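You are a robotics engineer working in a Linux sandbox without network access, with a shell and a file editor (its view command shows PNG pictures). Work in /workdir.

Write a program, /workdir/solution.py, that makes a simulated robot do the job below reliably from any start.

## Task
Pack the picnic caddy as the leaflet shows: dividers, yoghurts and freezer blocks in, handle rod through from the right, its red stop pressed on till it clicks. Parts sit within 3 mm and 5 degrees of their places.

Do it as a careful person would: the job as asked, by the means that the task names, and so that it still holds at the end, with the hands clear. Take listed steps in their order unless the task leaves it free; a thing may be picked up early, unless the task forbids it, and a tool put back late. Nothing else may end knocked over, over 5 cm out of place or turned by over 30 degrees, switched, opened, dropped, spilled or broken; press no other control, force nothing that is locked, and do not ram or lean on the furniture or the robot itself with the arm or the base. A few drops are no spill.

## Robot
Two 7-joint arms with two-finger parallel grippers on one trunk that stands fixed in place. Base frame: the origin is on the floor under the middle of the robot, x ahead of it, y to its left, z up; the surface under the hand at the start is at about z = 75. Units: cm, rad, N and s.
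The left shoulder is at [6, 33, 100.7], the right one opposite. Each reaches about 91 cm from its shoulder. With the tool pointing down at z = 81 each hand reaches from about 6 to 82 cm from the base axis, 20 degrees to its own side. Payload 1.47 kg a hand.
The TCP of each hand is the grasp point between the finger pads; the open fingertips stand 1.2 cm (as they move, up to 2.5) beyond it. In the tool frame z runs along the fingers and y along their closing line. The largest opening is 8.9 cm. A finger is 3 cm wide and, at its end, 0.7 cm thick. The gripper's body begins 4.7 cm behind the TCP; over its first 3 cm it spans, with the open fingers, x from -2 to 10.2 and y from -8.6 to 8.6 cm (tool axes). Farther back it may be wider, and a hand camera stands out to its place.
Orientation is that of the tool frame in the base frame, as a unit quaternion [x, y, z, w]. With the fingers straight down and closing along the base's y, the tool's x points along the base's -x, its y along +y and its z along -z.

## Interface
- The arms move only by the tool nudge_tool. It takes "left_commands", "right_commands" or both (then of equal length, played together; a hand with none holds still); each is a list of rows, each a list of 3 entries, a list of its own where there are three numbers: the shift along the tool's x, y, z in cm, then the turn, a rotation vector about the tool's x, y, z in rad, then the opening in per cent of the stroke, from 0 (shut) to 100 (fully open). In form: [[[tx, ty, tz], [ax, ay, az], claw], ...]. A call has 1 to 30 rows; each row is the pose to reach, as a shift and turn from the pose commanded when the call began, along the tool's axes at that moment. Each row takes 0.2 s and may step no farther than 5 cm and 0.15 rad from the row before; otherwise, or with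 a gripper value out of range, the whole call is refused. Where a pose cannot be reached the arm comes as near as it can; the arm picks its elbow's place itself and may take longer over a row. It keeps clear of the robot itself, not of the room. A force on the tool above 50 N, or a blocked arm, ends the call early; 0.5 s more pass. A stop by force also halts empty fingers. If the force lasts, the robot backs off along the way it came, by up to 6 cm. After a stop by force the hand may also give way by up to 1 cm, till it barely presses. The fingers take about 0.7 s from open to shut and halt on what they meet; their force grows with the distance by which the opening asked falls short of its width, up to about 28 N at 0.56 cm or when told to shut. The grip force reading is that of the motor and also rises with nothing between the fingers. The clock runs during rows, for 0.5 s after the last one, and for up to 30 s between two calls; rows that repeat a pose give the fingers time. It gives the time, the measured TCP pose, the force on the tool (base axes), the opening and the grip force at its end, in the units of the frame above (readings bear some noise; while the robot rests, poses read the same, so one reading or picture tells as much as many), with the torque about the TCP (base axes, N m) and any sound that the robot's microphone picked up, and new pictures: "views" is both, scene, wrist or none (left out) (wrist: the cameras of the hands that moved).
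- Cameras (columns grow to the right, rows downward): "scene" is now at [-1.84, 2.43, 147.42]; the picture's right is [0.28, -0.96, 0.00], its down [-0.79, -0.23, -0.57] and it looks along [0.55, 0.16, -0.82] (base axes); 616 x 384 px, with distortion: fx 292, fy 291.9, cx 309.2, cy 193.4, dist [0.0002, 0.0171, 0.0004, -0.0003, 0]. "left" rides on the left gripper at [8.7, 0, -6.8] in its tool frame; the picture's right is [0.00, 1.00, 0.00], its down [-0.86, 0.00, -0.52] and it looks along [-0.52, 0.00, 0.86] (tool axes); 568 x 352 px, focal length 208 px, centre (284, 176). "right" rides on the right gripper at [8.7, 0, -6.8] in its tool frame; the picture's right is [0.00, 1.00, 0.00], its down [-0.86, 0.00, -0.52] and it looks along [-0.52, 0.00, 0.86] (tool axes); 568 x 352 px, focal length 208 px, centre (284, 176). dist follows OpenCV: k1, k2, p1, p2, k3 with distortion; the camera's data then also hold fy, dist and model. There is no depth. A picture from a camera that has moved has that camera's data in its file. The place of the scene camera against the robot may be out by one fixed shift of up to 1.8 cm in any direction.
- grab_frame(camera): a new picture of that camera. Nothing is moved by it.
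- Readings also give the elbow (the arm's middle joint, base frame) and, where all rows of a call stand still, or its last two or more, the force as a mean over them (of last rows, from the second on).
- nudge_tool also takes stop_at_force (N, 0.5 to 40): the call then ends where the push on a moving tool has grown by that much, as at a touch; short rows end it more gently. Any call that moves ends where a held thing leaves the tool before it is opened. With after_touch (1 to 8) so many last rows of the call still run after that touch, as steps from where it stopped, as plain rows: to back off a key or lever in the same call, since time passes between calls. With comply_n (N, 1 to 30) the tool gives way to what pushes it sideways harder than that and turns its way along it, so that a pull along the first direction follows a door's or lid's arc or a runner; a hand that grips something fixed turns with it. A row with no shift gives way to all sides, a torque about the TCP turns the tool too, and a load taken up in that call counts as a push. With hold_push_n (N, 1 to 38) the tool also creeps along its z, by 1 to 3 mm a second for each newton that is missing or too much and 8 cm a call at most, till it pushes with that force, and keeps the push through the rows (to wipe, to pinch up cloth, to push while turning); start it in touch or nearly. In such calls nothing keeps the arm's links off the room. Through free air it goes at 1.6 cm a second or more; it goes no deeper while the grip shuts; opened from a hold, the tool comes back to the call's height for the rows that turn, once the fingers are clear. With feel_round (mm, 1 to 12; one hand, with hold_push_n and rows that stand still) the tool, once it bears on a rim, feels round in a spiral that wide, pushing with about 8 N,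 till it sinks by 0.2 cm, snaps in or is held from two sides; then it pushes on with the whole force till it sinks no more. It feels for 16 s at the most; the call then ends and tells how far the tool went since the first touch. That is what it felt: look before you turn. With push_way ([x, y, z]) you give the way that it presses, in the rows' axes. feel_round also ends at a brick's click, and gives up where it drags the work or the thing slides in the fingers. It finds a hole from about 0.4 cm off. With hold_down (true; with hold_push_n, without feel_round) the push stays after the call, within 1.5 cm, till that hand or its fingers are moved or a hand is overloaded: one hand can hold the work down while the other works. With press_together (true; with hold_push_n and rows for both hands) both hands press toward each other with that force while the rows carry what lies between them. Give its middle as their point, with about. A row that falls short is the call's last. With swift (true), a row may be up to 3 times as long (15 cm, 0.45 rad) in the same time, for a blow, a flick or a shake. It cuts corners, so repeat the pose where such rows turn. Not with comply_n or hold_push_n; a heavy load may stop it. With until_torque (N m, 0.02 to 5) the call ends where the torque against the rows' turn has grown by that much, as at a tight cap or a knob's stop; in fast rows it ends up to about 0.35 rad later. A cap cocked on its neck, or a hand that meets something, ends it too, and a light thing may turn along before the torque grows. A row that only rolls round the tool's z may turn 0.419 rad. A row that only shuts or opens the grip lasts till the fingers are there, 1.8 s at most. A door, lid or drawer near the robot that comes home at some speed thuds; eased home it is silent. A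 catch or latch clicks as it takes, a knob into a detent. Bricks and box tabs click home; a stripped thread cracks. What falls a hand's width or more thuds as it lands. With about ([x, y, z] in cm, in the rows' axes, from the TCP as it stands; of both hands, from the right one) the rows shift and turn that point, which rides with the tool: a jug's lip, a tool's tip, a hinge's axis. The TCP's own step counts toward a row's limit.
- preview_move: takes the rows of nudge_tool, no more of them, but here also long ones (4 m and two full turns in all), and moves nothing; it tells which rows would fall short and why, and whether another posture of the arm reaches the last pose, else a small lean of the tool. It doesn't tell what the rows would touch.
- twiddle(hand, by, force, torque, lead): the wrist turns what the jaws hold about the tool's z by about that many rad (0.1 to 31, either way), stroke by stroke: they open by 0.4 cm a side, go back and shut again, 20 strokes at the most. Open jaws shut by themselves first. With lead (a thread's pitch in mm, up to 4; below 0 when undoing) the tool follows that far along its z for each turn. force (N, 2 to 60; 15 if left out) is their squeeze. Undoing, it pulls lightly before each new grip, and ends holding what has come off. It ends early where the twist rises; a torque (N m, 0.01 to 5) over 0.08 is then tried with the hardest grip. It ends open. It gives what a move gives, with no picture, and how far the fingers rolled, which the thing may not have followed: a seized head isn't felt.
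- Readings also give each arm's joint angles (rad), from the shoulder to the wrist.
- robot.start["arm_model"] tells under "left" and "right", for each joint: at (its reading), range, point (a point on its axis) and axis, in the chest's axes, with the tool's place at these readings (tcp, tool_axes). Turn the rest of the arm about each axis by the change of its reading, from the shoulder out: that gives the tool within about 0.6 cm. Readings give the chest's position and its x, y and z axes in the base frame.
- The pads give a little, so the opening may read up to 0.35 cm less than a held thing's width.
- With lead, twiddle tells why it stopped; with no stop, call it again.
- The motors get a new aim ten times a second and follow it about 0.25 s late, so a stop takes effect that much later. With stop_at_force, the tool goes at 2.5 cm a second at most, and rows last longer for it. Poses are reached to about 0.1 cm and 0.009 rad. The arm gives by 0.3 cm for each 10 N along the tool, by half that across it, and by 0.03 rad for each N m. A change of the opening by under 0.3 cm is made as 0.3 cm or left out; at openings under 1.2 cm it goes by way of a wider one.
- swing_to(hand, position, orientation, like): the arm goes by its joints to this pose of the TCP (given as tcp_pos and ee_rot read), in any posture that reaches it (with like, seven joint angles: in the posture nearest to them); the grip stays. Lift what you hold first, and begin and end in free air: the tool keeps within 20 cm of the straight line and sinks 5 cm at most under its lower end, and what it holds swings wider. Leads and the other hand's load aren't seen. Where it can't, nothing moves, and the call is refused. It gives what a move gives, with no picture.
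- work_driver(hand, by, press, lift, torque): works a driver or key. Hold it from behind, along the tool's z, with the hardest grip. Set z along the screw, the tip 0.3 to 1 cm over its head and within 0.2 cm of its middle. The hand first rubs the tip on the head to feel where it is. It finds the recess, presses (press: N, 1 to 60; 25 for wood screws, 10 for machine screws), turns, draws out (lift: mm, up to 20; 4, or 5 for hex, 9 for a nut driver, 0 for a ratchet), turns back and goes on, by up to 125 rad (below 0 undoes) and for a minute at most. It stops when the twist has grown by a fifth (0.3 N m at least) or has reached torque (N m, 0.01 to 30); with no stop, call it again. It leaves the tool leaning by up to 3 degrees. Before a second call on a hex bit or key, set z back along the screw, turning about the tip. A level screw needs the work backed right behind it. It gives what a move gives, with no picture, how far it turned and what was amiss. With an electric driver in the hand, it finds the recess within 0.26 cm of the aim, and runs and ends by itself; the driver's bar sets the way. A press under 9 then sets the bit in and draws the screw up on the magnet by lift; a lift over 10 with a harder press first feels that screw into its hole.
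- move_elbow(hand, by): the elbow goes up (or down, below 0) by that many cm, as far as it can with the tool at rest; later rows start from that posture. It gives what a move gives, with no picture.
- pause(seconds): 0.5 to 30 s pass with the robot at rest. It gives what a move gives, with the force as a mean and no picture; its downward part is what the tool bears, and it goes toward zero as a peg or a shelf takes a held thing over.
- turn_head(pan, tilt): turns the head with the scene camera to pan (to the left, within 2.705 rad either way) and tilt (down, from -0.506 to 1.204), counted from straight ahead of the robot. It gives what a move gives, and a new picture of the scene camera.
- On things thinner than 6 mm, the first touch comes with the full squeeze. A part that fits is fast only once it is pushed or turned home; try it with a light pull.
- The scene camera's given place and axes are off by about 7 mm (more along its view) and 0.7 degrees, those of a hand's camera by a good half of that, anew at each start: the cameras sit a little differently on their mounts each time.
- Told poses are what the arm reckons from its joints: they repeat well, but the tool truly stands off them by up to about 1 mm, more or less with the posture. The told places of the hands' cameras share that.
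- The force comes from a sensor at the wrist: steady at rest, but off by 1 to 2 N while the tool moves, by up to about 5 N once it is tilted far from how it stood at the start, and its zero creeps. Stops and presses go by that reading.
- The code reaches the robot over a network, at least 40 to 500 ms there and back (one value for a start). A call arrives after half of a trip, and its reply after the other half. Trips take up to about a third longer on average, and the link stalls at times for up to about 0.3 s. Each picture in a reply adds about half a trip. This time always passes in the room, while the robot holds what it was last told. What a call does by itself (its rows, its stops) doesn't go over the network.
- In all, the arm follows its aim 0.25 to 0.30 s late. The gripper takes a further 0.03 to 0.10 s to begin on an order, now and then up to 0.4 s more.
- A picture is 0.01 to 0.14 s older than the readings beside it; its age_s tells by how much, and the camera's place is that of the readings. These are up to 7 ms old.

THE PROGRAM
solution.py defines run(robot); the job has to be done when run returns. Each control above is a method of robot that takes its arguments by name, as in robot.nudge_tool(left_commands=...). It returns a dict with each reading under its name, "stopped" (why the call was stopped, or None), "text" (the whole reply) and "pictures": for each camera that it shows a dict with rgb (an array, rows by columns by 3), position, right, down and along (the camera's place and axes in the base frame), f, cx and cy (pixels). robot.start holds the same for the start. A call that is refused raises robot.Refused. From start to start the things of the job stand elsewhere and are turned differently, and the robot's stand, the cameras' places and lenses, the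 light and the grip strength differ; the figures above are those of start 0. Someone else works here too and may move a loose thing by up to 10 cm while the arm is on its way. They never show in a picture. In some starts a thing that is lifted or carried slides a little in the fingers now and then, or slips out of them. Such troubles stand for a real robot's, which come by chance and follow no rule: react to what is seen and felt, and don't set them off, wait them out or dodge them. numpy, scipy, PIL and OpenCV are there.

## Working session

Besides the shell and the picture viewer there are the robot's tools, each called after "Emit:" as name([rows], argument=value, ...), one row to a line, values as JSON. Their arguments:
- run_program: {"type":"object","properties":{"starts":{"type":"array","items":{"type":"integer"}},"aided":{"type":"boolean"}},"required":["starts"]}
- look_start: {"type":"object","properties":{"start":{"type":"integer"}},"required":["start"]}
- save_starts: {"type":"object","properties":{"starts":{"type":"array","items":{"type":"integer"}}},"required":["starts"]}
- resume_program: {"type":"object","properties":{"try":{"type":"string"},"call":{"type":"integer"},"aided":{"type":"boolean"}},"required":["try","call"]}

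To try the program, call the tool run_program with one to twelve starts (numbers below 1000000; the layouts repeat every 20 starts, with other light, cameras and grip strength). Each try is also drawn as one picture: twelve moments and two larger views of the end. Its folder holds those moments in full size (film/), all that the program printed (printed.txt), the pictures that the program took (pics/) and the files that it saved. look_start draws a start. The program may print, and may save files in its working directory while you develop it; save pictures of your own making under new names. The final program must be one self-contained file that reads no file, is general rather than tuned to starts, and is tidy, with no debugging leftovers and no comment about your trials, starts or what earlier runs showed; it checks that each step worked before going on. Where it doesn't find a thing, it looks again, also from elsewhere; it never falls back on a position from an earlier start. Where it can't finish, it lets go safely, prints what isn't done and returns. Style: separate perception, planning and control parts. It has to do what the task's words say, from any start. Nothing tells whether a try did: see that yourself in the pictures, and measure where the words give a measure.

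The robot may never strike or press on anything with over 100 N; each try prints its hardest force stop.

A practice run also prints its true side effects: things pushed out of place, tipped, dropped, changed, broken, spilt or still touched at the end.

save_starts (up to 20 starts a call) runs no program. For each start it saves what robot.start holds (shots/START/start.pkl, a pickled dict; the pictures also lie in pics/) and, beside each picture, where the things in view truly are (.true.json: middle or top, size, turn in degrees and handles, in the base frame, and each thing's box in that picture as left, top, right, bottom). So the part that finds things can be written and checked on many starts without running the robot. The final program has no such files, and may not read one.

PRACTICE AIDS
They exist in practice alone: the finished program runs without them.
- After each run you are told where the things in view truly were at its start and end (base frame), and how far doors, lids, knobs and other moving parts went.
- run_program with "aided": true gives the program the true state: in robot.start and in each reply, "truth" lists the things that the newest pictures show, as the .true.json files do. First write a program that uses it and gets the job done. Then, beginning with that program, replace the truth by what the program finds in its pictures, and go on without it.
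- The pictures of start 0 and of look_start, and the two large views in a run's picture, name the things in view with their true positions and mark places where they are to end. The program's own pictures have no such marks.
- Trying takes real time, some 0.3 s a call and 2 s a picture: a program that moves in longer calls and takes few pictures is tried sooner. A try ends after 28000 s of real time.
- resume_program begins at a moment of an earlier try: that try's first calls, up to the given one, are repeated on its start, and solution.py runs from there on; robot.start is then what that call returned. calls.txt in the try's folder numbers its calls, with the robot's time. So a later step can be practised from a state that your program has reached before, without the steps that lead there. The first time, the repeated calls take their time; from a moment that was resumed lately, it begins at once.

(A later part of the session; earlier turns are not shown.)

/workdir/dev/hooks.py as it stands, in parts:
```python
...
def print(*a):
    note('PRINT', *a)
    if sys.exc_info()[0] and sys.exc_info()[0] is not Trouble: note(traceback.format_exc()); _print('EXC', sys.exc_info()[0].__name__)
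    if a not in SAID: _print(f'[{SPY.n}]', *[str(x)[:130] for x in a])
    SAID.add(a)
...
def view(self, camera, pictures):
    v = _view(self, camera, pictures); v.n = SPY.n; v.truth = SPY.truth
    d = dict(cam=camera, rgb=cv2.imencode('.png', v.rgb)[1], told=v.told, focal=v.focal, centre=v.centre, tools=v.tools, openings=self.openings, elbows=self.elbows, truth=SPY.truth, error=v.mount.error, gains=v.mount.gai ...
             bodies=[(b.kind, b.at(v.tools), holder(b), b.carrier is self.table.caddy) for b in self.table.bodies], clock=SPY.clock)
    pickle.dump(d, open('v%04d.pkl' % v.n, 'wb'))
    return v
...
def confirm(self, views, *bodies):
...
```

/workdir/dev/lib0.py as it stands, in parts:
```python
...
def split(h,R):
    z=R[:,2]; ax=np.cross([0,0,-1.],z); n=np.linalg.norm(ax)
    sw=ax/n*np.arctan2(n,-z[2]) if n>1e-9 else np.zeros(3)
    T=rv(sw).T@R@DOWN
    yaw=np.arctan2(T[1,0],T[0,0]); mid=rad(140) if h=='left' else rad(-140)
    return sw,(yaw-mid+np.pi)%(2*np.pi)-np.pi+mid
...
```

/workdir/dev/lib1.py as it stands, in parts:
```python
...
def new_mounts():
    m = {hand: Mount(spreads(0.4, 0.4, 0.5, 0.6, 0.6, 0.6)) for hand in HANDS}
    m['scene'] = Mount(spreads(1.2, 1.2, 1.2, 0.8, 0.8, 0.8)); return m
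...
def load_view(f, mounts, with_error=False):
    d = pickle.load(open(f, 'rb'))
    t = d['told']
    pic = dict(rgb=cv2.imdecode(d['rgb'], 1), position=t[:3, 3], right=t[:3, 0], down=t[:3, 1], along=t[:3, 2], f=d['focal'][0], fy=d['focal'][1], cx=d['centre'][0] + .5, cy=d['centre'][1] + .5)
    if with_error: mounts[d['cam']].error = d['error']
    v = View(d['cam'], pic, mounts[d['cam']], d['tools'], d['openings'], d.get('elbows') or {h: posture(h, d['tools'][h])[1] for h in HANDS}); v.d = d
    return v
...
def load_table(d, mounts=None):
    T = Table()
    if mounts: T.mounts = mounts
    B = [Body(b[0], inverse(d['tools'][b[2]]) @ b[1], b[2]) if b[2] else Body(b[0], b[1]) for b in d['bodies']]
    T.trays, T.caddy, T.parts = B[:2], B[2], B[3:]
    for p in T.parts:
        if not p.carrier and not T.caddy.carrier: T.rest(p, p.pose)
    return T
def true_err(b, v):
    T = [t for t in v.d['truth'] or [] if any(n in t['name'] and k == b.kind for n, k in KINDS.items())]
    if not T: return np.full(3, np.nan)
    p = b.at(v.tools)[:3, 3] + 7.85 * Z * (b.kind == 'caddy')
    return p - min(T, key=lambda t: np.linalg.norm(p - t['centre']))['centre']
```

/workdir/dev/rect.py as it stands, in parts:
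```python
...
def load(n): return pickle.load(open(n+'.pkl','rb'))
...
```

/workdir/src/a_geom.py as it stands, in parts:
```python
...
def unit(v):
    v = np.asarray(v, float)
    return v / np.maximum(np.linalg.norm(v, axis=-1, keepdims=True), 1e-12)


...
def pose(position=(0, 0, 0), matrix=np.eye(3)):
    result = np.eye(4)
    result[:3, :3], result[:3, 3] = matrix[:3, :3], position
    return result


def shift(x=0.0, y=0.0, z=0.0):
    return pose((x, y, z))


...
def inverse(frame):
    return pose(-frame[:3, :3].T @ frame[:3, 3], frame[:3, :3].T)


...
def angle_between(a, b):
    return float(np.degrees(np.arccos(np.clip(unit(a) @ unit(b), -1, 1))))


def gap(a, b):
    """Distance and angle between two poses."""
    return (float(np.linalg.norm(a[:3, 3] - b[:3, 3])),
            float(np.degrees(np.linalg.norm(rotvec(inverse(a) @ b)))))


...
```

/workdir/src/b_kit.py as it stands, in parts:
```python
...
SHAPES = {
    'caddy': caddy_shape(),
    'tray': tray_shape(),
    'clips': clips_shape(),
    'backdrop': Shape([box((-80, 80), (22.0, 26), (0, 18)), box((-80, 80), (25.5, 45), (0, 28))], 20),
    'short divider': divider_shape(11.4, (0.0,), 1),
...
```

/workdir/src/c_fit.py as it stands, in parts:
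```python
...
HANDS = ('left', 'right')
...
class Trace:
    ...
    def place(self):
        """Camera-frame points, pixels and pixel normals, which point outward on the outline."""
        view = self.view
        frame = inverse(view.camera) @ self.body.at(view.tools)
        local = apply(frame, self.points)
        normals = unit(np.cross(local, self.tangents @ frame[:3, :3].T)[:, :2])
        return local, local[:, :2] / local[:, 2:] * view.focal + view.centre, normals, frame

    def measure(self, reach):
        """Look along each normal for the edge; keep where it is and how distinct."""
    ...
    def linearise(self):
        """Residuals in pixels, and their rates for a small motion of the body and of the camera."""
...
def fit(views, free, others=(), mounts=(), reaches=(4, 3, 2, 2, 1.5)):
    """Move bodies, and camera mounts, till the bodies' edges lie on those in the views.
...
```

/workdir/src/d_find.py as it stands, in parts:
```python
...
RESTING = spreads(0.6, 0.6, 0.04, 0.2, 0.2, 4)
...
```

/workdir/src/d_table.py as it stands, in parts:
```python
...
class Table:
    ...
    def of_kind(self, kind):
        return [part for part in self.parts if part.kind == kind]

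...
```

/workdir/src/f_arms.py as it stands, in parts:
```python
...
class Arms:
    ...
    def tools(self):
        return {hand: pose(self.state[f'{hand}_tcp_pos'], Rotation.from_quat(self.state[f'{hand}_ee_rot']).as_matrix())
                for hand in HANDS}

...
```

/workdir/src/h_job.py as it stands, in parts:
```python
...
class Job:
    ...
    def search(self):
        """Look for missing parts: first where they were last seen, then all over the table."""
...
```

View /tmp/m.png

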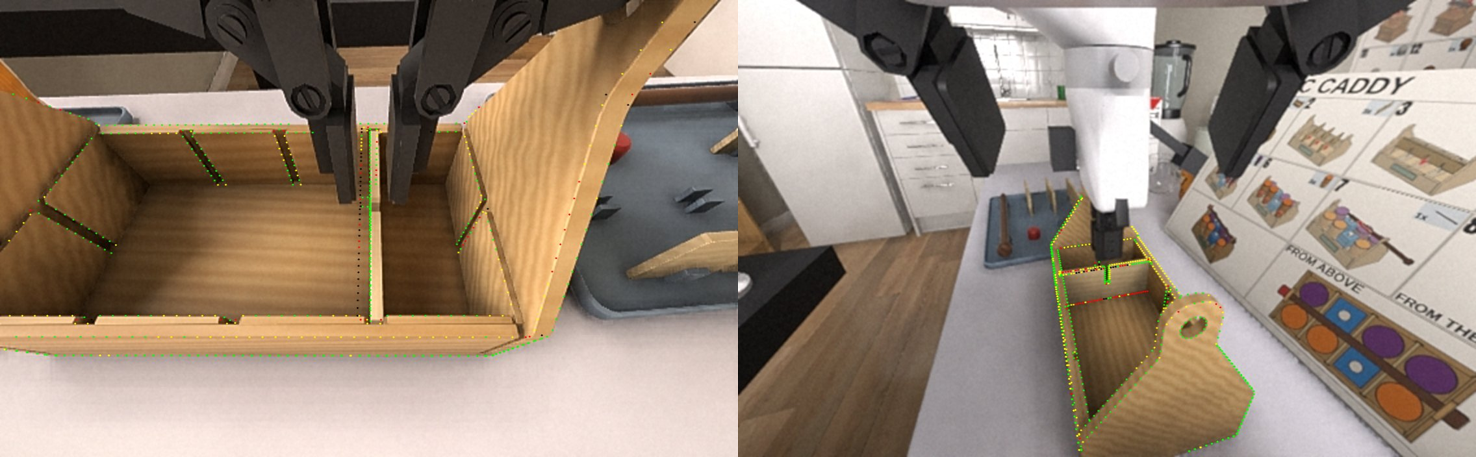

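```bash
cd /workdir; awk '$1>=140 && $1<=420' runs/022_start44/notes.txt | grep -v -E "feel|  grip|!" | sed -e 's/ tilt 0//g; s/yoghurt//g; s/freezer //g; s/tool z.*grip/grip/' | cut -c1-165 | head -80
```

```text
144 297   see l+r | caddy s0.98 d0.03/0.1 err[ 0.07 -0.03  0.16] | short divider@l s0.97 d0.02/0.1 err[0.17 0.01 0.18] tilt 1
147 300   see l+r | caddy s0.98 d0.01/0.0 err[ 0.08 -0.02  0.17] | short divider@l s0.97 d0.04/0.1 err[ 0.17 -0.03  0.18]
150 302   see l+r | caddy s0.97 d0.00/0.0 err[ 0.08 -0.02  0.16] | short divider@l s0.96 d0.02/0.1 err[ 0.17 -0.    0.18] tilt 1
153 315   rest short divider in caddy [5.75 0.06 3.17] [ 0.   -0.01  1.  ] 0.96
157 319   see l+r | caddy s0.97 d0.20/0.1 err[ 0.02 -0.01  0.16] | short divider s0.89 d0.15/0.1 err[0.09 0.04 0.1 ]
157 319 STEP put in the long divider
157 319   plan long divider 0.0 left [61.6  57.04 77.85] grip [-2.84  0.    1.81] yaw -89 open 2.2 0.0s
162 331   see l | long divider s1.00 d0.02/0.0 err[-0.02  0.03  0.05]
171 349   see l+r | caddy s0.99 d0.03/0.1 err[0.03 0.01 0.16] | long divider@l s0.96 d0.15/0.2 err[ 0.01 -0.07  0.17]
174 356   see l+r | caddy s0.99 d0.02/0.0 err[0.02 0.   0.16] | long divider@l s1.00 d0.03/0.6 err[ 0.02 -0.03  0.16] tilt 1
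178 360   see l+r | caddy s1.00 d0.02/0.0 err[0.01 0.02 0.17] | long divider@l s0.97 d0.06/0.2 err[ 0.04 -0.03  0.17] tilt 1
180 371   rest long divider in caddy [0.04 0.04 3.12] [0.01 0.   1.  ] 0.97
184 374   see l+r | caddy s1.00 d0.03/0.1 err[0.03 0.04 0.17] | long divider s0.97 d0.13/0.0 err[ 0.06 -0.09  0.12]
184 374 STEP put in the block
184 374   plan block 1.17 left [ 49.88 -21.48  80.19] grip [-0.29  0.    3.37] yaw 90 open 6.04 0.4s
191 394   see l | block s1.00 d0.18/0.9 err[0.09 0.06 0.01]
197 408   see l | caddy s0.99 d0.09/0.1 err[0.09 0.11 0.16] | block@l s0.88 d0.22/0.7 err[0.02 0.02 0.13]
200 419   rest block in caddy [-2.84  2.84  5.55] [ 0. -0.  1.] 0.88
203 422   see l | caddy s1.00 d0.03/0.1 err[0.07 0.09 0.16] | block s0.93 d0.11/0.0 err[0.06 0.   0.18]
203 422 STEP put in the block
203 422   plan block 1.36 right [ 59.14 -21.49  80.2 ] grip [0.29 0.   3.37] yaw -90 open 6.04 0.3s
207 432   see r | block s0.92 d0.06/0.1 err[ 0.01 -0.03 -0.  ]
213 446   see r | caddy s0.98 d0.06/0.1 err[0.04 0.04 0.14] | block@r s0.94 d0.11/0.1 err[ 0.04 -0.07 -0.02]
216 456   rest block in caddy [ 2.84 -2.84  5.55] [-0.  0.  1.] 0.94
219 460   see r | caddy s0.98 d0.02/0.1 err[0.05 0.05 0.12] | block s0.97 d0.07/0.4 err[0.05 0.05 0.11]
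219 460 STEP put in the grape 
219 460   plan grape  0.01 left [59.14  1.41 80.32] grip [0.   0.   4.18] yaw 100 open 6.18 1.9s
223 474   see l | grape  s0.95 d0.12/0.0 err[0.06 0.13 0.03]
229 486   see l | caddy s1.00 d0.06/0.0 err[0.1  0.08 0.12] | grape @l s0.98 d0.39/2.1 err[-0.09  0.43 -0.15]
233 496   see l+r | caddy s0.99 d0.07/0.1 err[0.02 0.08 0.12] | grape @l s0.82 d0.40/2.4 err[0.   0.15 0.06]
238 511   rest grape  in caddy [-8.52  2.84  5.6 ] [-0. -0.  1.] 0.82
241 515   see l | caddy s0.97 d0.04/0.1 err[0.07 0.09 0.12] | grape  s0.98 d0.29/0.0 err[ 0.04 -0.01  0.11]
247 530   see l | caddy s0.96 d0.02/0.1 err[0.05 0.09 0.12] | grape  s0.97 d0.03/0.0 err[ 0.03 -0.04  0.14]
253 542   rest grape  in caddy [-8.52  2.84  5.6 ] [ 0. -0.  1.] 0.97
256 545   see l | caddy s0.98 d0.02/0.1 err[0.05 0.11 0.12] | grape  s0.97 d0.19/0.0 err[ 0.08 -0.01  0.13]
256 545 STEP put in the grape 
256 545   plan grape  1.5 left [59.13 -6.24 80.32] grip [0.39 0.46 4.18] yaw 140 open 6.18 2.5s
260 556   see l | grape  s0.97 d0.15/0.0 err[-0.04  0.1   0.02]
266 567   see l | caddy s1.00 d0.06/0.1 err[0.1  0.08 0.14] | grape @l s0.93 d0.16/0.6 err[-0.18  0.15 -0.07]
269 578   rest grape  in caddy [2.84 2.84 5.6 ] [-0. -0.  1.] 0.93
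272 581   see l | caddy s0.97 d0.04/0.1 err[0.09 0.05 0.15] | grape  s0.95 d0.21/0.0 err[ 0.13 -0.02  0.13]
275 589   see l | caddy s0.98 d0.03/0.1 err[0.07 0.04 0.17] | grape  s0.98 d0.04/0.0 err[ 0.11 -0.07  0.18]
281 600   rest grape  in caddy [2.84 2.84 5.6 ] [-0.  0.  1.] 0.98
284 604   see l | caddy s0.97 d0.03/0.0 err[0.1  0.04 0.17] | grape  s0.96 d0.03/0.0 err[ 0.15 -0.09  0.15]
284 604 STEP put in the grape 
284 604   plan grape  1.02 left [ 59.14 -13.86  80.32] grip [-0.55 -0.1   4.06] yaw -80 open 6.18 5.6s
288 618   see l | grape  s0.84 d0.03/0.1 err[ 0.07 -0.07  0.02]
294 631   see l | caddy s1.00 d0.12/0.1 err[0.08 0.16 0.17] | grape @l s0.81 d0.60/0.4 err[ 0.18 -0.62 -0.04]
298 641   see l+r | caddy s0.99 d0.09/0.1 err[0.05 0.07 0.15] | grape @l s0.81 d0.46/0.1 err[ 0.1  -0.16  0.15]
303 656   rest grape  in caddy [8.52 2.84 5.6 ] [-0.  0.  1.] 0.81
306 660   see l | caddy s0.96 d0.02/0.1 err[0.05 0.09 0.14] | grape  s0.97 d0.25/0.0 err[0.04 0.02 0.11]
312 677   see l | caddy s0.98 d0.04/0.1 err[0.07 0.06 0.16] | grape  s0.93 d0.05/0.0 err[0.06 0.03 0.14]
318 689   rest grape  in caddy [8.52 2.84 5.6 ] [-0.  0.  1.] 0.93
321 692   see l | caddy s0.95 d0.02/0.0 err[0.06 0.08 0.17] | grape  s0.96 d0.24/0.0 err[0.08 0.11 0.13]
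325 700   see l | caddy s0.95 d0.02/0.0 err[0.08 0.09 0.17] | grape  s0.96 d0.01/0.0 err[0.09 0.12 0.15]
331 712   rest grape  in caddy [8.52 2.84 5.6 ] [-0.  0.  1.] 0.96
334 715   see l | caddy s0.98 d0.01/0.0 err[0.08 0.1  0.18] | grape  s0.97 d0.10/0.0 err[0.06 0.09 0.14]
334 715 STEP put in the orange 
334 715   plan orange  0.77 left [49.93  1.39 80.33] grip [ 0.52 -0.3   4.16] yaw 60 open 6.35 2.8s
339 730   see l | orange  s0.99 d0.08/0.1 err[0.07 0.05 0.04]
345 742   see l | caddy s0.98 d0.02/0.2 err[0.08 0.08 0.17] | orange @l s0.95 d0.04/0.3 err[0.02 0.05 0.16]
349 756   rest orange  in caddy [-8.52 -2.84  5.6 ] [-0.  0.  1.] 0.95
352 759   see l | caddy s0.98 d0.01/0.0 err[0.09 0.08 0.16] | orange  s0.96 d0.17/0.0 err[ 0.05 -0.    0.14]
352 759 STEP put in the orange 
352 759   plan orange  0.98 left [49.91 -6.24 80.33] grip [0.   0.   4.16] yaw 130 open 6.35 2.7s
356 769   see l | orange  s0.93 d0.08/0.1 err[0.05 0.03 0.05]
362 782   see l | caddy s0.97 d0.01/0.1 err[0.09 0.07 0.16] | orange @l s0.86 d0.13/1.2 err[0.05 0.04 0.19] tilt 1
365 793   rest orange  in caddy [-2.84 -2.84  5.6 ] [-0.  0.  1.] 0.86
368 796   see l | caddy s0.97 d0.02/0.1 err[0.1  0.06 0.17] | orange  s0.95 d0.17/0.0 err[0.07 0.01 0.12]
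368 796 STEP put in the orange 
368 796   plan orange  1.56 left [ 49.89 -13.87  80.31] grip [-0.52 -0.3   4.16] yaw 120 open 6.35 2.4s
371 805   see l | orange  s0.94 d0.14/0.1 err[0.06 0.05 0.03]
377 817   see l | caddy s0.99 d0.04/0.0 err[0.12 0.09 0.18] | orange @l s0.88 d0.07/0.4 err[-0.02  0.09  0.06]
381 831   rest orange  in caddy [ 8.52 -2.84  5.6 ] [-0.  0.  1.] 0.88
384 835   see l | caddy s1.00 d0.04/0.1 err[0.11 0.05 0.18] | orange  s0.72 d0.09/0.0 err[0.1  0.03 0.12]
384 835 STEP put in all s and blocks
392 855   see l+l+l+l | caddy s0.98 d0.04/0.1 err[0.08 0.07 0.17]
392 855   see l+l+l+l | orange  s0.96 d0.07/0.0 err[0.12 0.02 0.13] | orange  s0.97 d0.03/0.1 err[0.07 0.05 0.13] | orange  s0.97 d0.05/0.0 err[0.1  0.08 0.14] | gra
396 870   see l | caddy s1.00 d0.02/0.0 err[0.08 0.06 0.17] | block s0.97 d0.02/0.1 err[ 0.07 -0.01  0.18]
402 881   rest block in caddy [-2.84  2.84  5.55] [-0.  0.  1.] 0.97
```

```bash
cd /workdir; export OMP_NUM_THREADS=1 OPENBLAS_NUM_THREADS=1; cat > dev/place_err.py <<'EOF'
exec(open('/workdir/dev/lib1.py').read())
import re
R = []
for run in sys.argv[1:]:
  for dd in sorted(glob.glob(f'/workdir/runs/{run}*')):
    fs = sorted(glob.glob(dd + '/v*.pkl')); ns = [int(f[-8:-4]) for f in fs]
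    L = open(dd + '/notes.txt').read().splitlines()
    rests = [(int(l.split()[0]), m.group(1), np.array(m.group(2).split(), float)) for l in L for m in [re.search(r'rest (freezer block|\w+ yoghurt) in caddy \[([^\]]*)\]', l)] if m]
    insp = [int(l.split()[0]) for l in L if re.search(r'see (l\+l\+l\+l|r\+r\+r\+r) \| caddy', l)]
    def table_after(n): return load_table(pickle.load(open(fs[next(i for i, m in enumerate(ns) if m > n)], 'rb')))
    for i, (n, kind, p) in enumerate(rests):
        if abs(abs(p[1]) - 2.84) > 0.01: continue
        k = next(j for j, m in enumerate(ns) if m > n); d = pickle.load(open(fs[k], 'rb'))
        if k + 1 >= len(fs): continue
        def off(T):
            b = min((b for b in T.of_kind(kind) if b.carrier is T.caddy), key=lambda b: np.linalg.norm(b.pose[:3, 3] - p), default=None)
            if b is None: return np.full(2, np.nan)
            x = unit(d['tools'][d['cam']][:3, 0] * [1, 1, 0]); o = T.caddy.pose[:3, :3] @ (b.pose[:3, 3] - p)
            return np.array([o @ x, o @ np.cross(-Z, x)])
        again = [m for m, k2, p2 in rests[i + 1:] if np.allclose(p2, p)]
        first = not [1 for m, k2, p2 in rests[:i] if np.allclose(p2, p)]
        ni = next((m for m in insp if m > n), None)
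        multi = off(table_after(ni)) if ni and not (again and again[0] < ni) and ni < ns[-1] else np.full(2, np.nan)
        R.append((dd[-11:], kind[:5], first, d['cam'][0], *off(table_after(ns[k])), *multi, angle_between(d['tools'][d['cam']][:3, 2], -Z)))
A = np.array([r[4:] for r in R]); K = np.array([r[1] for r in R]); new = np.array([r[0] >= '022' for r in R]); first = np.array([r[2] for r in R])
for name, sel in (('old', ~new), ('new', new)):
    for k in sorted(set(K)):
        a = A[sel & (K == k) & first]
        if len(a): print(name, k, len(a), 'single mean', a[:, :2].mean(0), 'sd', a[:, :2].std(0), 'multi mean', np.nanmean(a[:, 2:4], 0), 'sd', np.nanstd(a[:, 2:4], 0), 'diff sd', np.nanstd(a[:, 2:4] - a[:, :2], 0), 're-seats', (sel & (K == k) & ~first).sum())
for r in R:
    if np.hypot(*r[4:6]) > 0.19 or np.hypot(*r[6:8]) > 0.19: print(r[:4], np.array(r[4:]))
EOF
python dev/place_err.py 018 019 020 022
```

```text
old freez 28 single mean [ 0.09 -0.01] sd [0.06 0.06] multi mean [ 0.05 -0.01] sd [0.06 0.06] diff sd [0.03 0.02] re-seats 2
old grape 41 single mean [0.11 0.02] sd [0.1  0.06] multi mean [0.07 0.01] sd [0.06 0.06] diff sd [0.03 0.03] re-seats 7
old orang 39 single mean [ 0.07 -0.02] sd [0.06 0.07] multi mean [ 0.03 -0.02] sd [0.05 0.09] diff sd [0.03 0.04] re-seats 2
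new freez 8 single mean [ 0.06 -0.02] sd [0.07 0.05] multi mean [ 0.04 -0.05] sd [0.06 0.11] diff sd [0.08 0.07] re-seats 1
new grape 12 single mean [ 0.14 -0.03] sd [0.09 0.09] multi mean [ 0.06 -0.03] sd [0.08 0.05] diff sd [0.02 0.02] re-seats 6
new orang 12 single mean [ 0.04 -0.04] sd [0.06 0.07] multi mean [ 0.01 -0.05] sd [0.06 0.1 ] diff sd [0.02 0.04] re-seats 0
('/018_start1', 'orang', True, 'r') [0.16 0.1  0.09 0.17 0.  ]
('018_start14', 'grape', True, 'r') [0.31 0.17  nan  nan 1.42]
('/019_start2', 'freez', True, 'l') [ 0.17 -0.13   nan   nan  0.57]
('/019_start2', 'orang', True, 'l') [ 0.11 -0.17   nan   nan  0.41]
('/019_start3', 'grape', True, 'l') [0.14 0.13  nan  nan 0.26]
('/019_start3', 'grape', True, 'l') [0.44 0.08  nan  nan 2.19]
('/019_start4', 'freez', True, 'l') [0.22 0.03  nan  nan 0.36]
('/019_start6', 'grape', True, 'r') [0.34 0.04  nan  nan 0.51]
('020_start30', 'grape', True, 'r') [ 0.37 -0.07   nan   nan  2.59]
('020_start32', 'grape', True, 'r') [ 0.21 -0.01   nan   nan  0.58]
('022_start42', 'grape', True, 'r') [ 0.27 -0.11   nan   nan 14.3 ]
('022_start42', 'grape', True, 'r') [ 0.26 -0.04   nan   nan 12.54]
('022_start44', 'freez', True, 'l') [ 0.05 -0.1  -0.09 -0.21 12.02]
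('022_start44', 'grape', True, 'l') [0.2  0.21  nan  nan 0.58]
('022_start44', 'grape', True, 'l') [ 0.18 -0.09   nan   nan  0.36]
('022_start44', 'grape', True, 'l') [ 0.24 -0.06   nan   nan 23.26]
('022_start44', 'grape', False, 'l') [-0.03  0.23   nan   nan  0.67]
```

```bash
cd /workdir; export OMP_NUM_THREADS=1 OPENBLAS_NUM_THREADS=1; cat > dev/k7.py <<'EOF'
exec(open('/workdir/dev/lib1.py').read())
import re
def cases(runs):
  for run in runs:
    for dd in sorted(glob.glob(f'/workdir/runs/{run}*')):
        L = [l for l in open(dd + '/notes.txt').read().splitlines() if ' see ' in l]
        for a, b in zip(L, L[1:]):
            if re.search(r'see [lr] \| caddy.*(yoghurt|block)@', a) and re.search(r'see l\+r \| caddy.*(yoghurt|block)@', b):
                yield dd, int(a.split()[0]), int(b.split()[0])
def setup(dd, n1, n2):
    M = new_mounts()
    V = [load_view(f'{dd}/v{n:04d}.pkl', M, True) for n in (n1, n2 - 1, n2)]
    for v in V: v.mount.gains = v.d.get('gains', v.mount.gains)
    T0, T1 = load_table(V[0].d, M), load_table(V[2].d, M)
    held = lambda T: [p for p in T.parts if p.carrier in HANDS][0]
    return V, T1, held(T1), held(T0).pose
if __name__ == '__main__':
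  for dd, n1, n2 in cases(sys.argv[1:]):
    V, T, p, before = setup(dd, n1, n2); single = p.pose; c0 = T.caddy.pose
    tt = [t['tilt'] for t in V[2].d['truth'] if p.kind in t['name'] and t['centre'][2] > 85]
    def show(name):
        rel = inverse(before) @ p.pose; x = V[2].tools[p.carrier][:3, :3]
        return f'{name} {(true_err(p, V[2]) - true_err(T.caddy, V[2])) @ x} tilt {angle_between(rel[:3, 2], Z):.1f} foot {gap(before @ shift(z=-4.9), p.pose @ shift(z=-4.9))[0]:.2f} s{p.support:.2f}'
    out = []
    for name, start in (('S', single), ('B', before)):
        p.pose, T.caddy.pose = start, c0; T.confirm(V[1:], T.caddy, p); out.append(show(name))
    p.pose = before
    print(dd[-11:], n1, p.kind[:5], tt, show('0')[:22], *out, sep=' | ')
EOF
python dev/k7.py 018 019 020 021 022
```

```text
021_start13 | 162 | grape | [0] | 0 [-0.73 -0.01 -0.57]  | S [-0.8  -0.02  0.74] tilt 4.2 foot 1.32 s0.64 | B [-0.55 -0.08 -0.66] tilt 0.5 foot 0.24 s0.58
021_start13 | 504 | grape | [179] | 0 [-0.19 -0.05  1.31]  | S [-1.15  0.03 -0.49] tilt 20.1 foot 2.22 s0.64 | B [ 0.48 -0.08  0.18] tilt 2.6 foot 1.22 s0.76
/021_start5 | 160 | grape | [0] | 0 [-0.16  0.05 -0.  ]  | S [-0.34  0.12  0.27] tilt 0.8 foot 0.29 s0.73 | B [-0.12  0.12  0.01] tilt 0.1 foot 0.07 s0.74
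022_start35 | 322 | freez | [0] | 0 [ 0.12 -0.04 -1.38]  | S [-0.02 -0.03  0.04] tilt 0.2 foot 1.42 s0.91 | B [ 0.01 -0.04  0.02] tilt 0.5 foot 1.41 s0.90
022_start42 | 189 | grape | [0] | 0 [-0.12 -0.    0.05]  | S [-0.19  0.01  0.04] tilt 2.7 foot 0.31 s0.86 | B [-0.24  0.02  0.12] tilt 2.2 foot 0.30 s0.80
022_start42 | 224 | grape | [0] | 0 [-0.14 -0.08 -0.01]  | S [-0.26 -0.04  0.1 ] tilt 0.5 foot 0.20 s0.76 | B [-0.15 -0.06 -0.02] tilt 0.5 foot 0.02 s0.73
022_start44 | 229 | grape | [0] | 0 [-0.06  0.02  0.1 ]  | S [-0.07  0.01  0.06] tilt 0.4 foot 0.08 s0.82 | B [-0.08  0.    0.06] tilt 0.3 foot 0.06 s0.76
022_start44 | 294 | grape | [0] | 0 [-0.07 -0.02  0.12]  | S [-0.22  0.    0.1 ] tilt 0.3 foot 0.20 s0.81 | B [-0.25  0.    0.1 ] tilt 0.3 foot 0.21 s0.80
022_start47 | 220 | grape | [0] | 0 [-0.06 -0.02  0.1 ]  | S [-0.06 -0.04  0.05] tilt 1.3 foot 0.12 s0.77 | B [-0.06 -0.11  0.06] tilt 0.8 foot 0.11 s0.84
```

```bash
cd /workdir; d=runs/022_start44; python - <<'EOF'
import json,glob
S=set()
for f in glob.glob('/workdir/shots/*/pics/000_scene.true.json'):
    for t in json.load(open(f))['things']:
        if 'sealed' in t['name'] or 'freez' in t['name']: S.add((t['name'],tuple(t['size'])))
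print(S)
from PIL import Image
d='/workdir/runs/022_start44/'
W=Image.new('RGB',(1500,1000))
for i,(n,b) in enumerate([(294,(318,0,818,500)),(298,(400,60,750,410)),(377,(318,0,818,500)),(288,(318,100,818,600)),(233,(400,60,750,410)),(371,(318,100,818,600))]):
    W.paste(Image.open(d+'o%04d.jpg'%n).crop(b).resize((500,500),Image.BICUBIC),(500*(i%3),500*(i//3)))
W.save('/tmp/m.png')
EOF
sed -n '/^class Shape/,$p' src/a_geom.py
```

```text
{('sealed grape yoghurt', (4.6, 4.6, 9.8)), ('blue freezer block', (4.4, 4.4, 9.7)), ('sealed orange yoghurt', (4.6, 4.6, 9.8))}
class Shape(Solids):
    """Solids together with points along the edges that a camera can see."""

    def __init__(self, corners, spacing=0.4, rims=(), profile=None):
        super().__init__(corners)
        self.profile, self.spacing = profile, spacing
        found = [] if profile is not None else [self._sharp_edges()]
        for radius, frame in rims:
            circle = ring(radius, 0, max(16, int(2 * np.pi * radius / spacing)))
            found.append((apply(frame, circle), unit(np.cross(Z, circle)) @ frame[:3, :3].T))
        self.points, self.tangents = (np.vstack(part) for part in zip(*found))
        hoops = [ring(radius, z, 8) for a, b in zip(profile or [], (profile or [])[1:])
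                 for radius, z in np.linspace(a, b, 2 + int((b[1] - a[1]) / 1.2))[1:-1]]
        self.skeleton = np.vstack([self.points, *self.corners, *hoops])

    def _sharp_edges(self):
        points, tangents = [], []
        for corners in self.corners:
            hull = ConvexHull(corners)
            for face, neighbours in enumerate(hull.neighbors):
                for other in neighbours[neighbours > face]:
                    if hull.equations[face, :3] @ hull.equations[other, :3] < 0.999:
                        a, b = corners[np.intersect1d(hull.simplices[face], hull.simplices[other])]
                        count = max(1, round(np.linalg.norm(b - a) / self.spacing))
                        points.append(a + np.outer((np.arange(count) + 0.5) / count, b - a))
                        tangents.append(np.tile(unit(b - a), (count, 1)))
        points, tangents = np.vstack(points), np.vstack(tangents)
        across = unit(np.cross(tangents, [0.31, 0.57, 0.76]))
        filled = np.mean([self.depth(points + 0.02 * (c * across + s * np.cross(tangents, across))) < 0
                          for c, s, _ in ring(1, 0, 20)], axis=0)
        return points[filled < 0.42], tangents[filled < 0.42]

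    def edges(self, eye):
        """Edge points and their tangents, with the outline of a round shape seen from the eye."""
        points, tangents = [self.points], [self.tangents]
        profile = self.profile or []
        for (r0, z0), (r1, z1) in zip(profile, profile[1:]):
            if z1 - z0 < 0.3:
                continue
            cosine = (r0 + (r1 - r0) / (z1 - z0) * (eye[2] - z0)) / max(np.hypot(*eye[:2]), 1e-6)
            if abs(cosine) >= 1:
                continue
            count = max(1, round((z1 - z0) / self.spacing))
            for side in (-1, 1):
                angle = np.arctan2(eye[1], eye[0]) + side * np.arccos(cosine)
                out = np.array([np.cos(angle), np.sin(angle), 0])
                a, b = r0 * out + z0 * Z, r1 * out + z1 * Z
                points.append(a + np.outer((np.arange(count) + 0.5) / count, b - a))
                tangents.append(np.tile(unit(b - a), (count, 1)))
        return np.vstack(points), np.vstack(tangents)


def turned_shape(profile, rims, spacing):
    """A shape that is round about its z axis, from (radius, height) pairs."""
    slices = [np.vstack([ring(r0, z0, 16), ring(r1, z1, 16)])
              for (r0, z0), (r1, z1) in zip(profile, profile[1:]) if z1 > z0]
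    circles = [(profile[i][0], shift(z=profile[i][1])) for i in rims]
    return Shape(slices, spacing, circles, profile)
```

View /tmp/m.png

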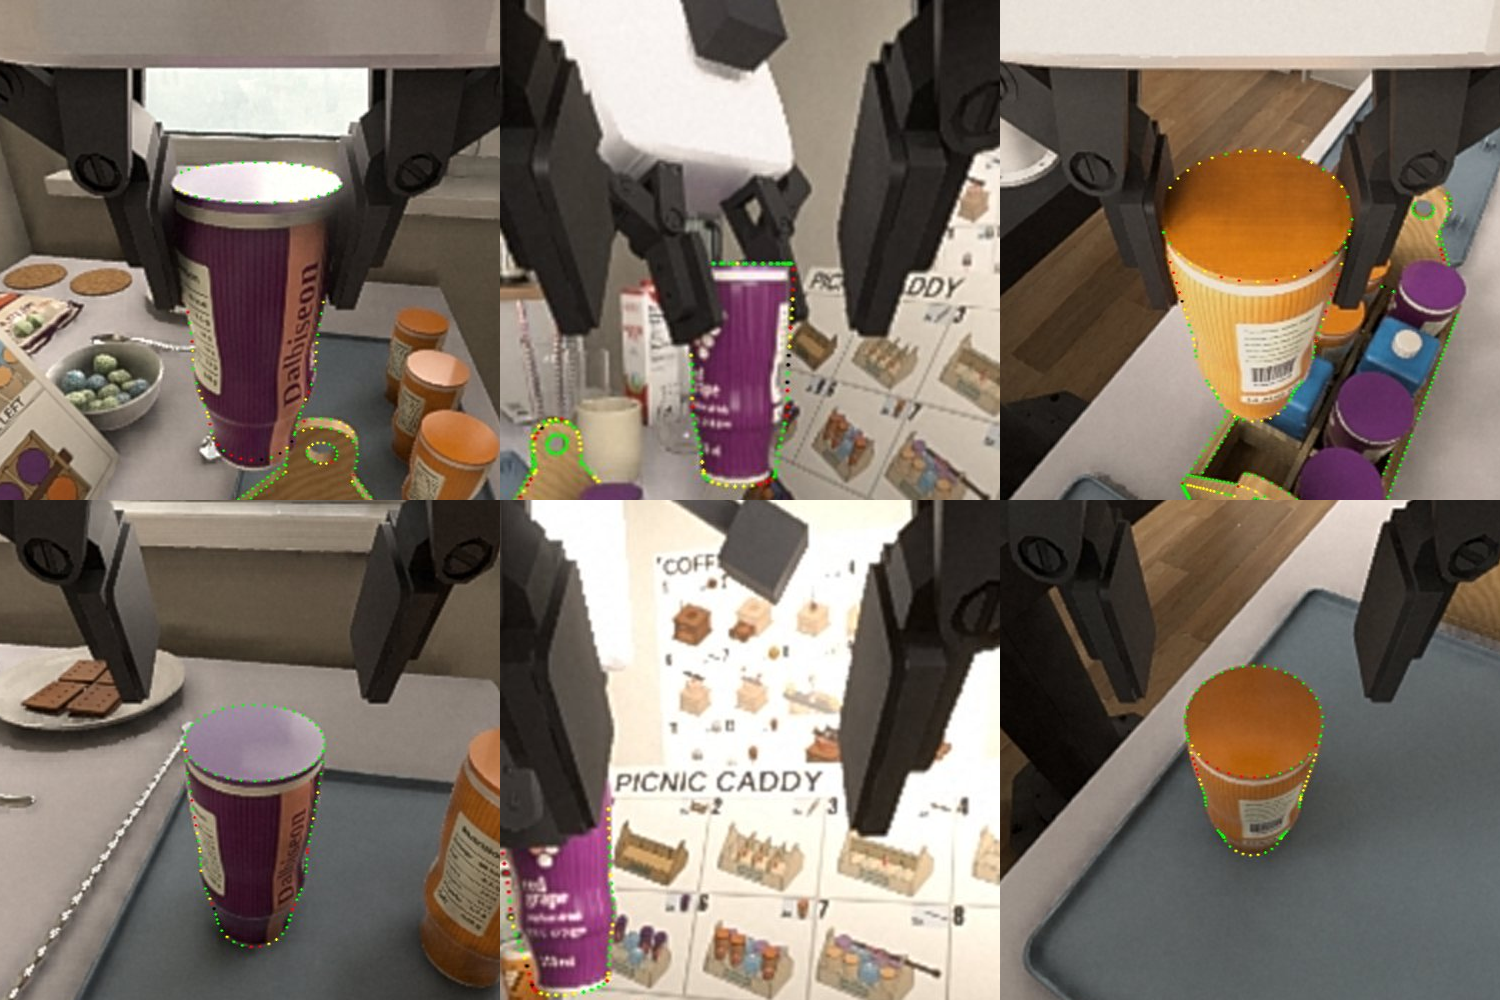

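```bash
cd /workdir; export OMP_NUM_THREADS=1 OPENBLAS_NUM_THREADS=1; cat > dev/prof.py <<'EOF'
exec(open('/workdir/dev/lib1.py').read())
def one(dd):
    out = []
    fs = sorted(glob.glob(dd + '/v*.pkl')); M = new_mounts()
    d = pickle.load(open(fs[12], 'rb'))
    V = [load_view(f, M) for f in fs[3:11]]
    for f in fs[12:60]:
        e = pickle.load(open(f, 'rb')); M[e['cam']].error = e['error']; M[e['cam']].gains = e.get('gains', np.ones(3, 'f4'))
    T = load_table(d, M); Y = [p for p in T.parts if 'yoghurt' in p.kind]
    for t in fit(V, {p: RESTING for p in Y}, T.bodies, reaches=(2, 2, 1.5)):
        t.measure(2.5)
        local = t.place()[0]; r = t.linearise()[0] * local[:, 2] / t.view.focal[0]
        if np.linalg.norm(local, axis=1).mean() > 32: continue
        side = np.abs(t.tangents[:, 2]) > 0.5
        for p, e, s, o, st in zip(t.points, r, side, t.outline, t.strength):
            if st > 0.3 and o: out.append((t.body.kind[0] == 'g', p[2], s, e))
    return out
if __name__ == '__main__':
    import multiprocessing as mp
    cv2.setNumThreads(1)
    with mp.Pool(2) as p: A = np.array(sum(p.map(one, sorted(glob.glob('/workdir/runs/0[12][0289]_*'))[-16:]), []))
    for g in (1, 0):
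        a = A[A[:, 0] == g]; print('grape' if g else 'orange', 'rims', [(z, np.median(a[(a[:, 2] == 0) & (abs(a[:, 1] - z) < .01), 3]).round(3)) for z in (-4.9, 4.9)])
        s = a[a[:, 2] == 1]
        prof = np.array(SHAPES['grape yoghurt' if g else 'orange yoghurt'].profile)
        for z in np.unique(s[:, 1].round(2)):
            e = s[abs(s[:, 1] - z) < .011, 3]; print(f'{z:.1f}:{np.interp(z, prof[:, 1], prof[:, 0]) + np.median(e):.2f}({np.median(e):+.2f})', end=' ')
        print()
EOF
time python dev/prof.py
```

```text
grape rims [(-4.9, np.float64(-0.046)), (4.9, np.float64(0.002))]
-4.7:1.73(-0.01) -4.3:1.77(-0.02) -3.9:1.82(-0.01) -3.5:1.86(-0.03) -3.1:1.92(-0.05) -2.7:2.00(-0.05) -2.3:2.07(-0.05) -1.9:2.15(-0.05) -1.6:2.22(-0.01) -1.2:2.21(-0.01) -0.8:2.18(-0.03) -0.4:2.16(-0.03) 0.0:2.18(-0.01) 0.4:2.22(-0.00) 0.8:2.24(+0.01) 1.3:2.27(+0.02) 1.7:2.28(+0.01) 2.1:2.28(-0.01) 2.5:2.29(-0.02) 3.0:2.28(-0.04) 3.4:2.28(-0.07) 3.8:2.32(-0.05) 4.2:2.36(-0.00) 4.7:2.36(+0.00) 
orange rims [(-4.9, np.float64(-0.053)), (4.9, np.float64(0.008))]
-4.7:1.75(+0.00) -4.3:1.78(-0.01) -3.9:1.80(-0.03) -3.5:1.89(-0.01) -3.1:1.96(-0.02) -2.7:2.04(-0.01) -2.3:2.12(-0.00) -1.9:2.20(-0.00) -1.6:2.24(+0.00) -1.2:2.23(+0.01) -0.8:2.21(-0.00) -0.4:2.18(-0.02) 0.0:2.20(+0.01) 0.4:2.23(+0.01) 0.8:2.28(+0.04) 1.3:2.31(+0.06) 1.7:2.34(+0.07) 2.1:2.36(+0.07) 2.5:2.37(+0.06) 3.0:2.38(+0.05) 3.4:2.39(+0.04) 3.8:2.38(+0.02) 4.2:2.37(+0.00) 4.7:2.37(+0.01) 
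real	0m4.685s
user	0m8.150s
sys	0m0.365s
```

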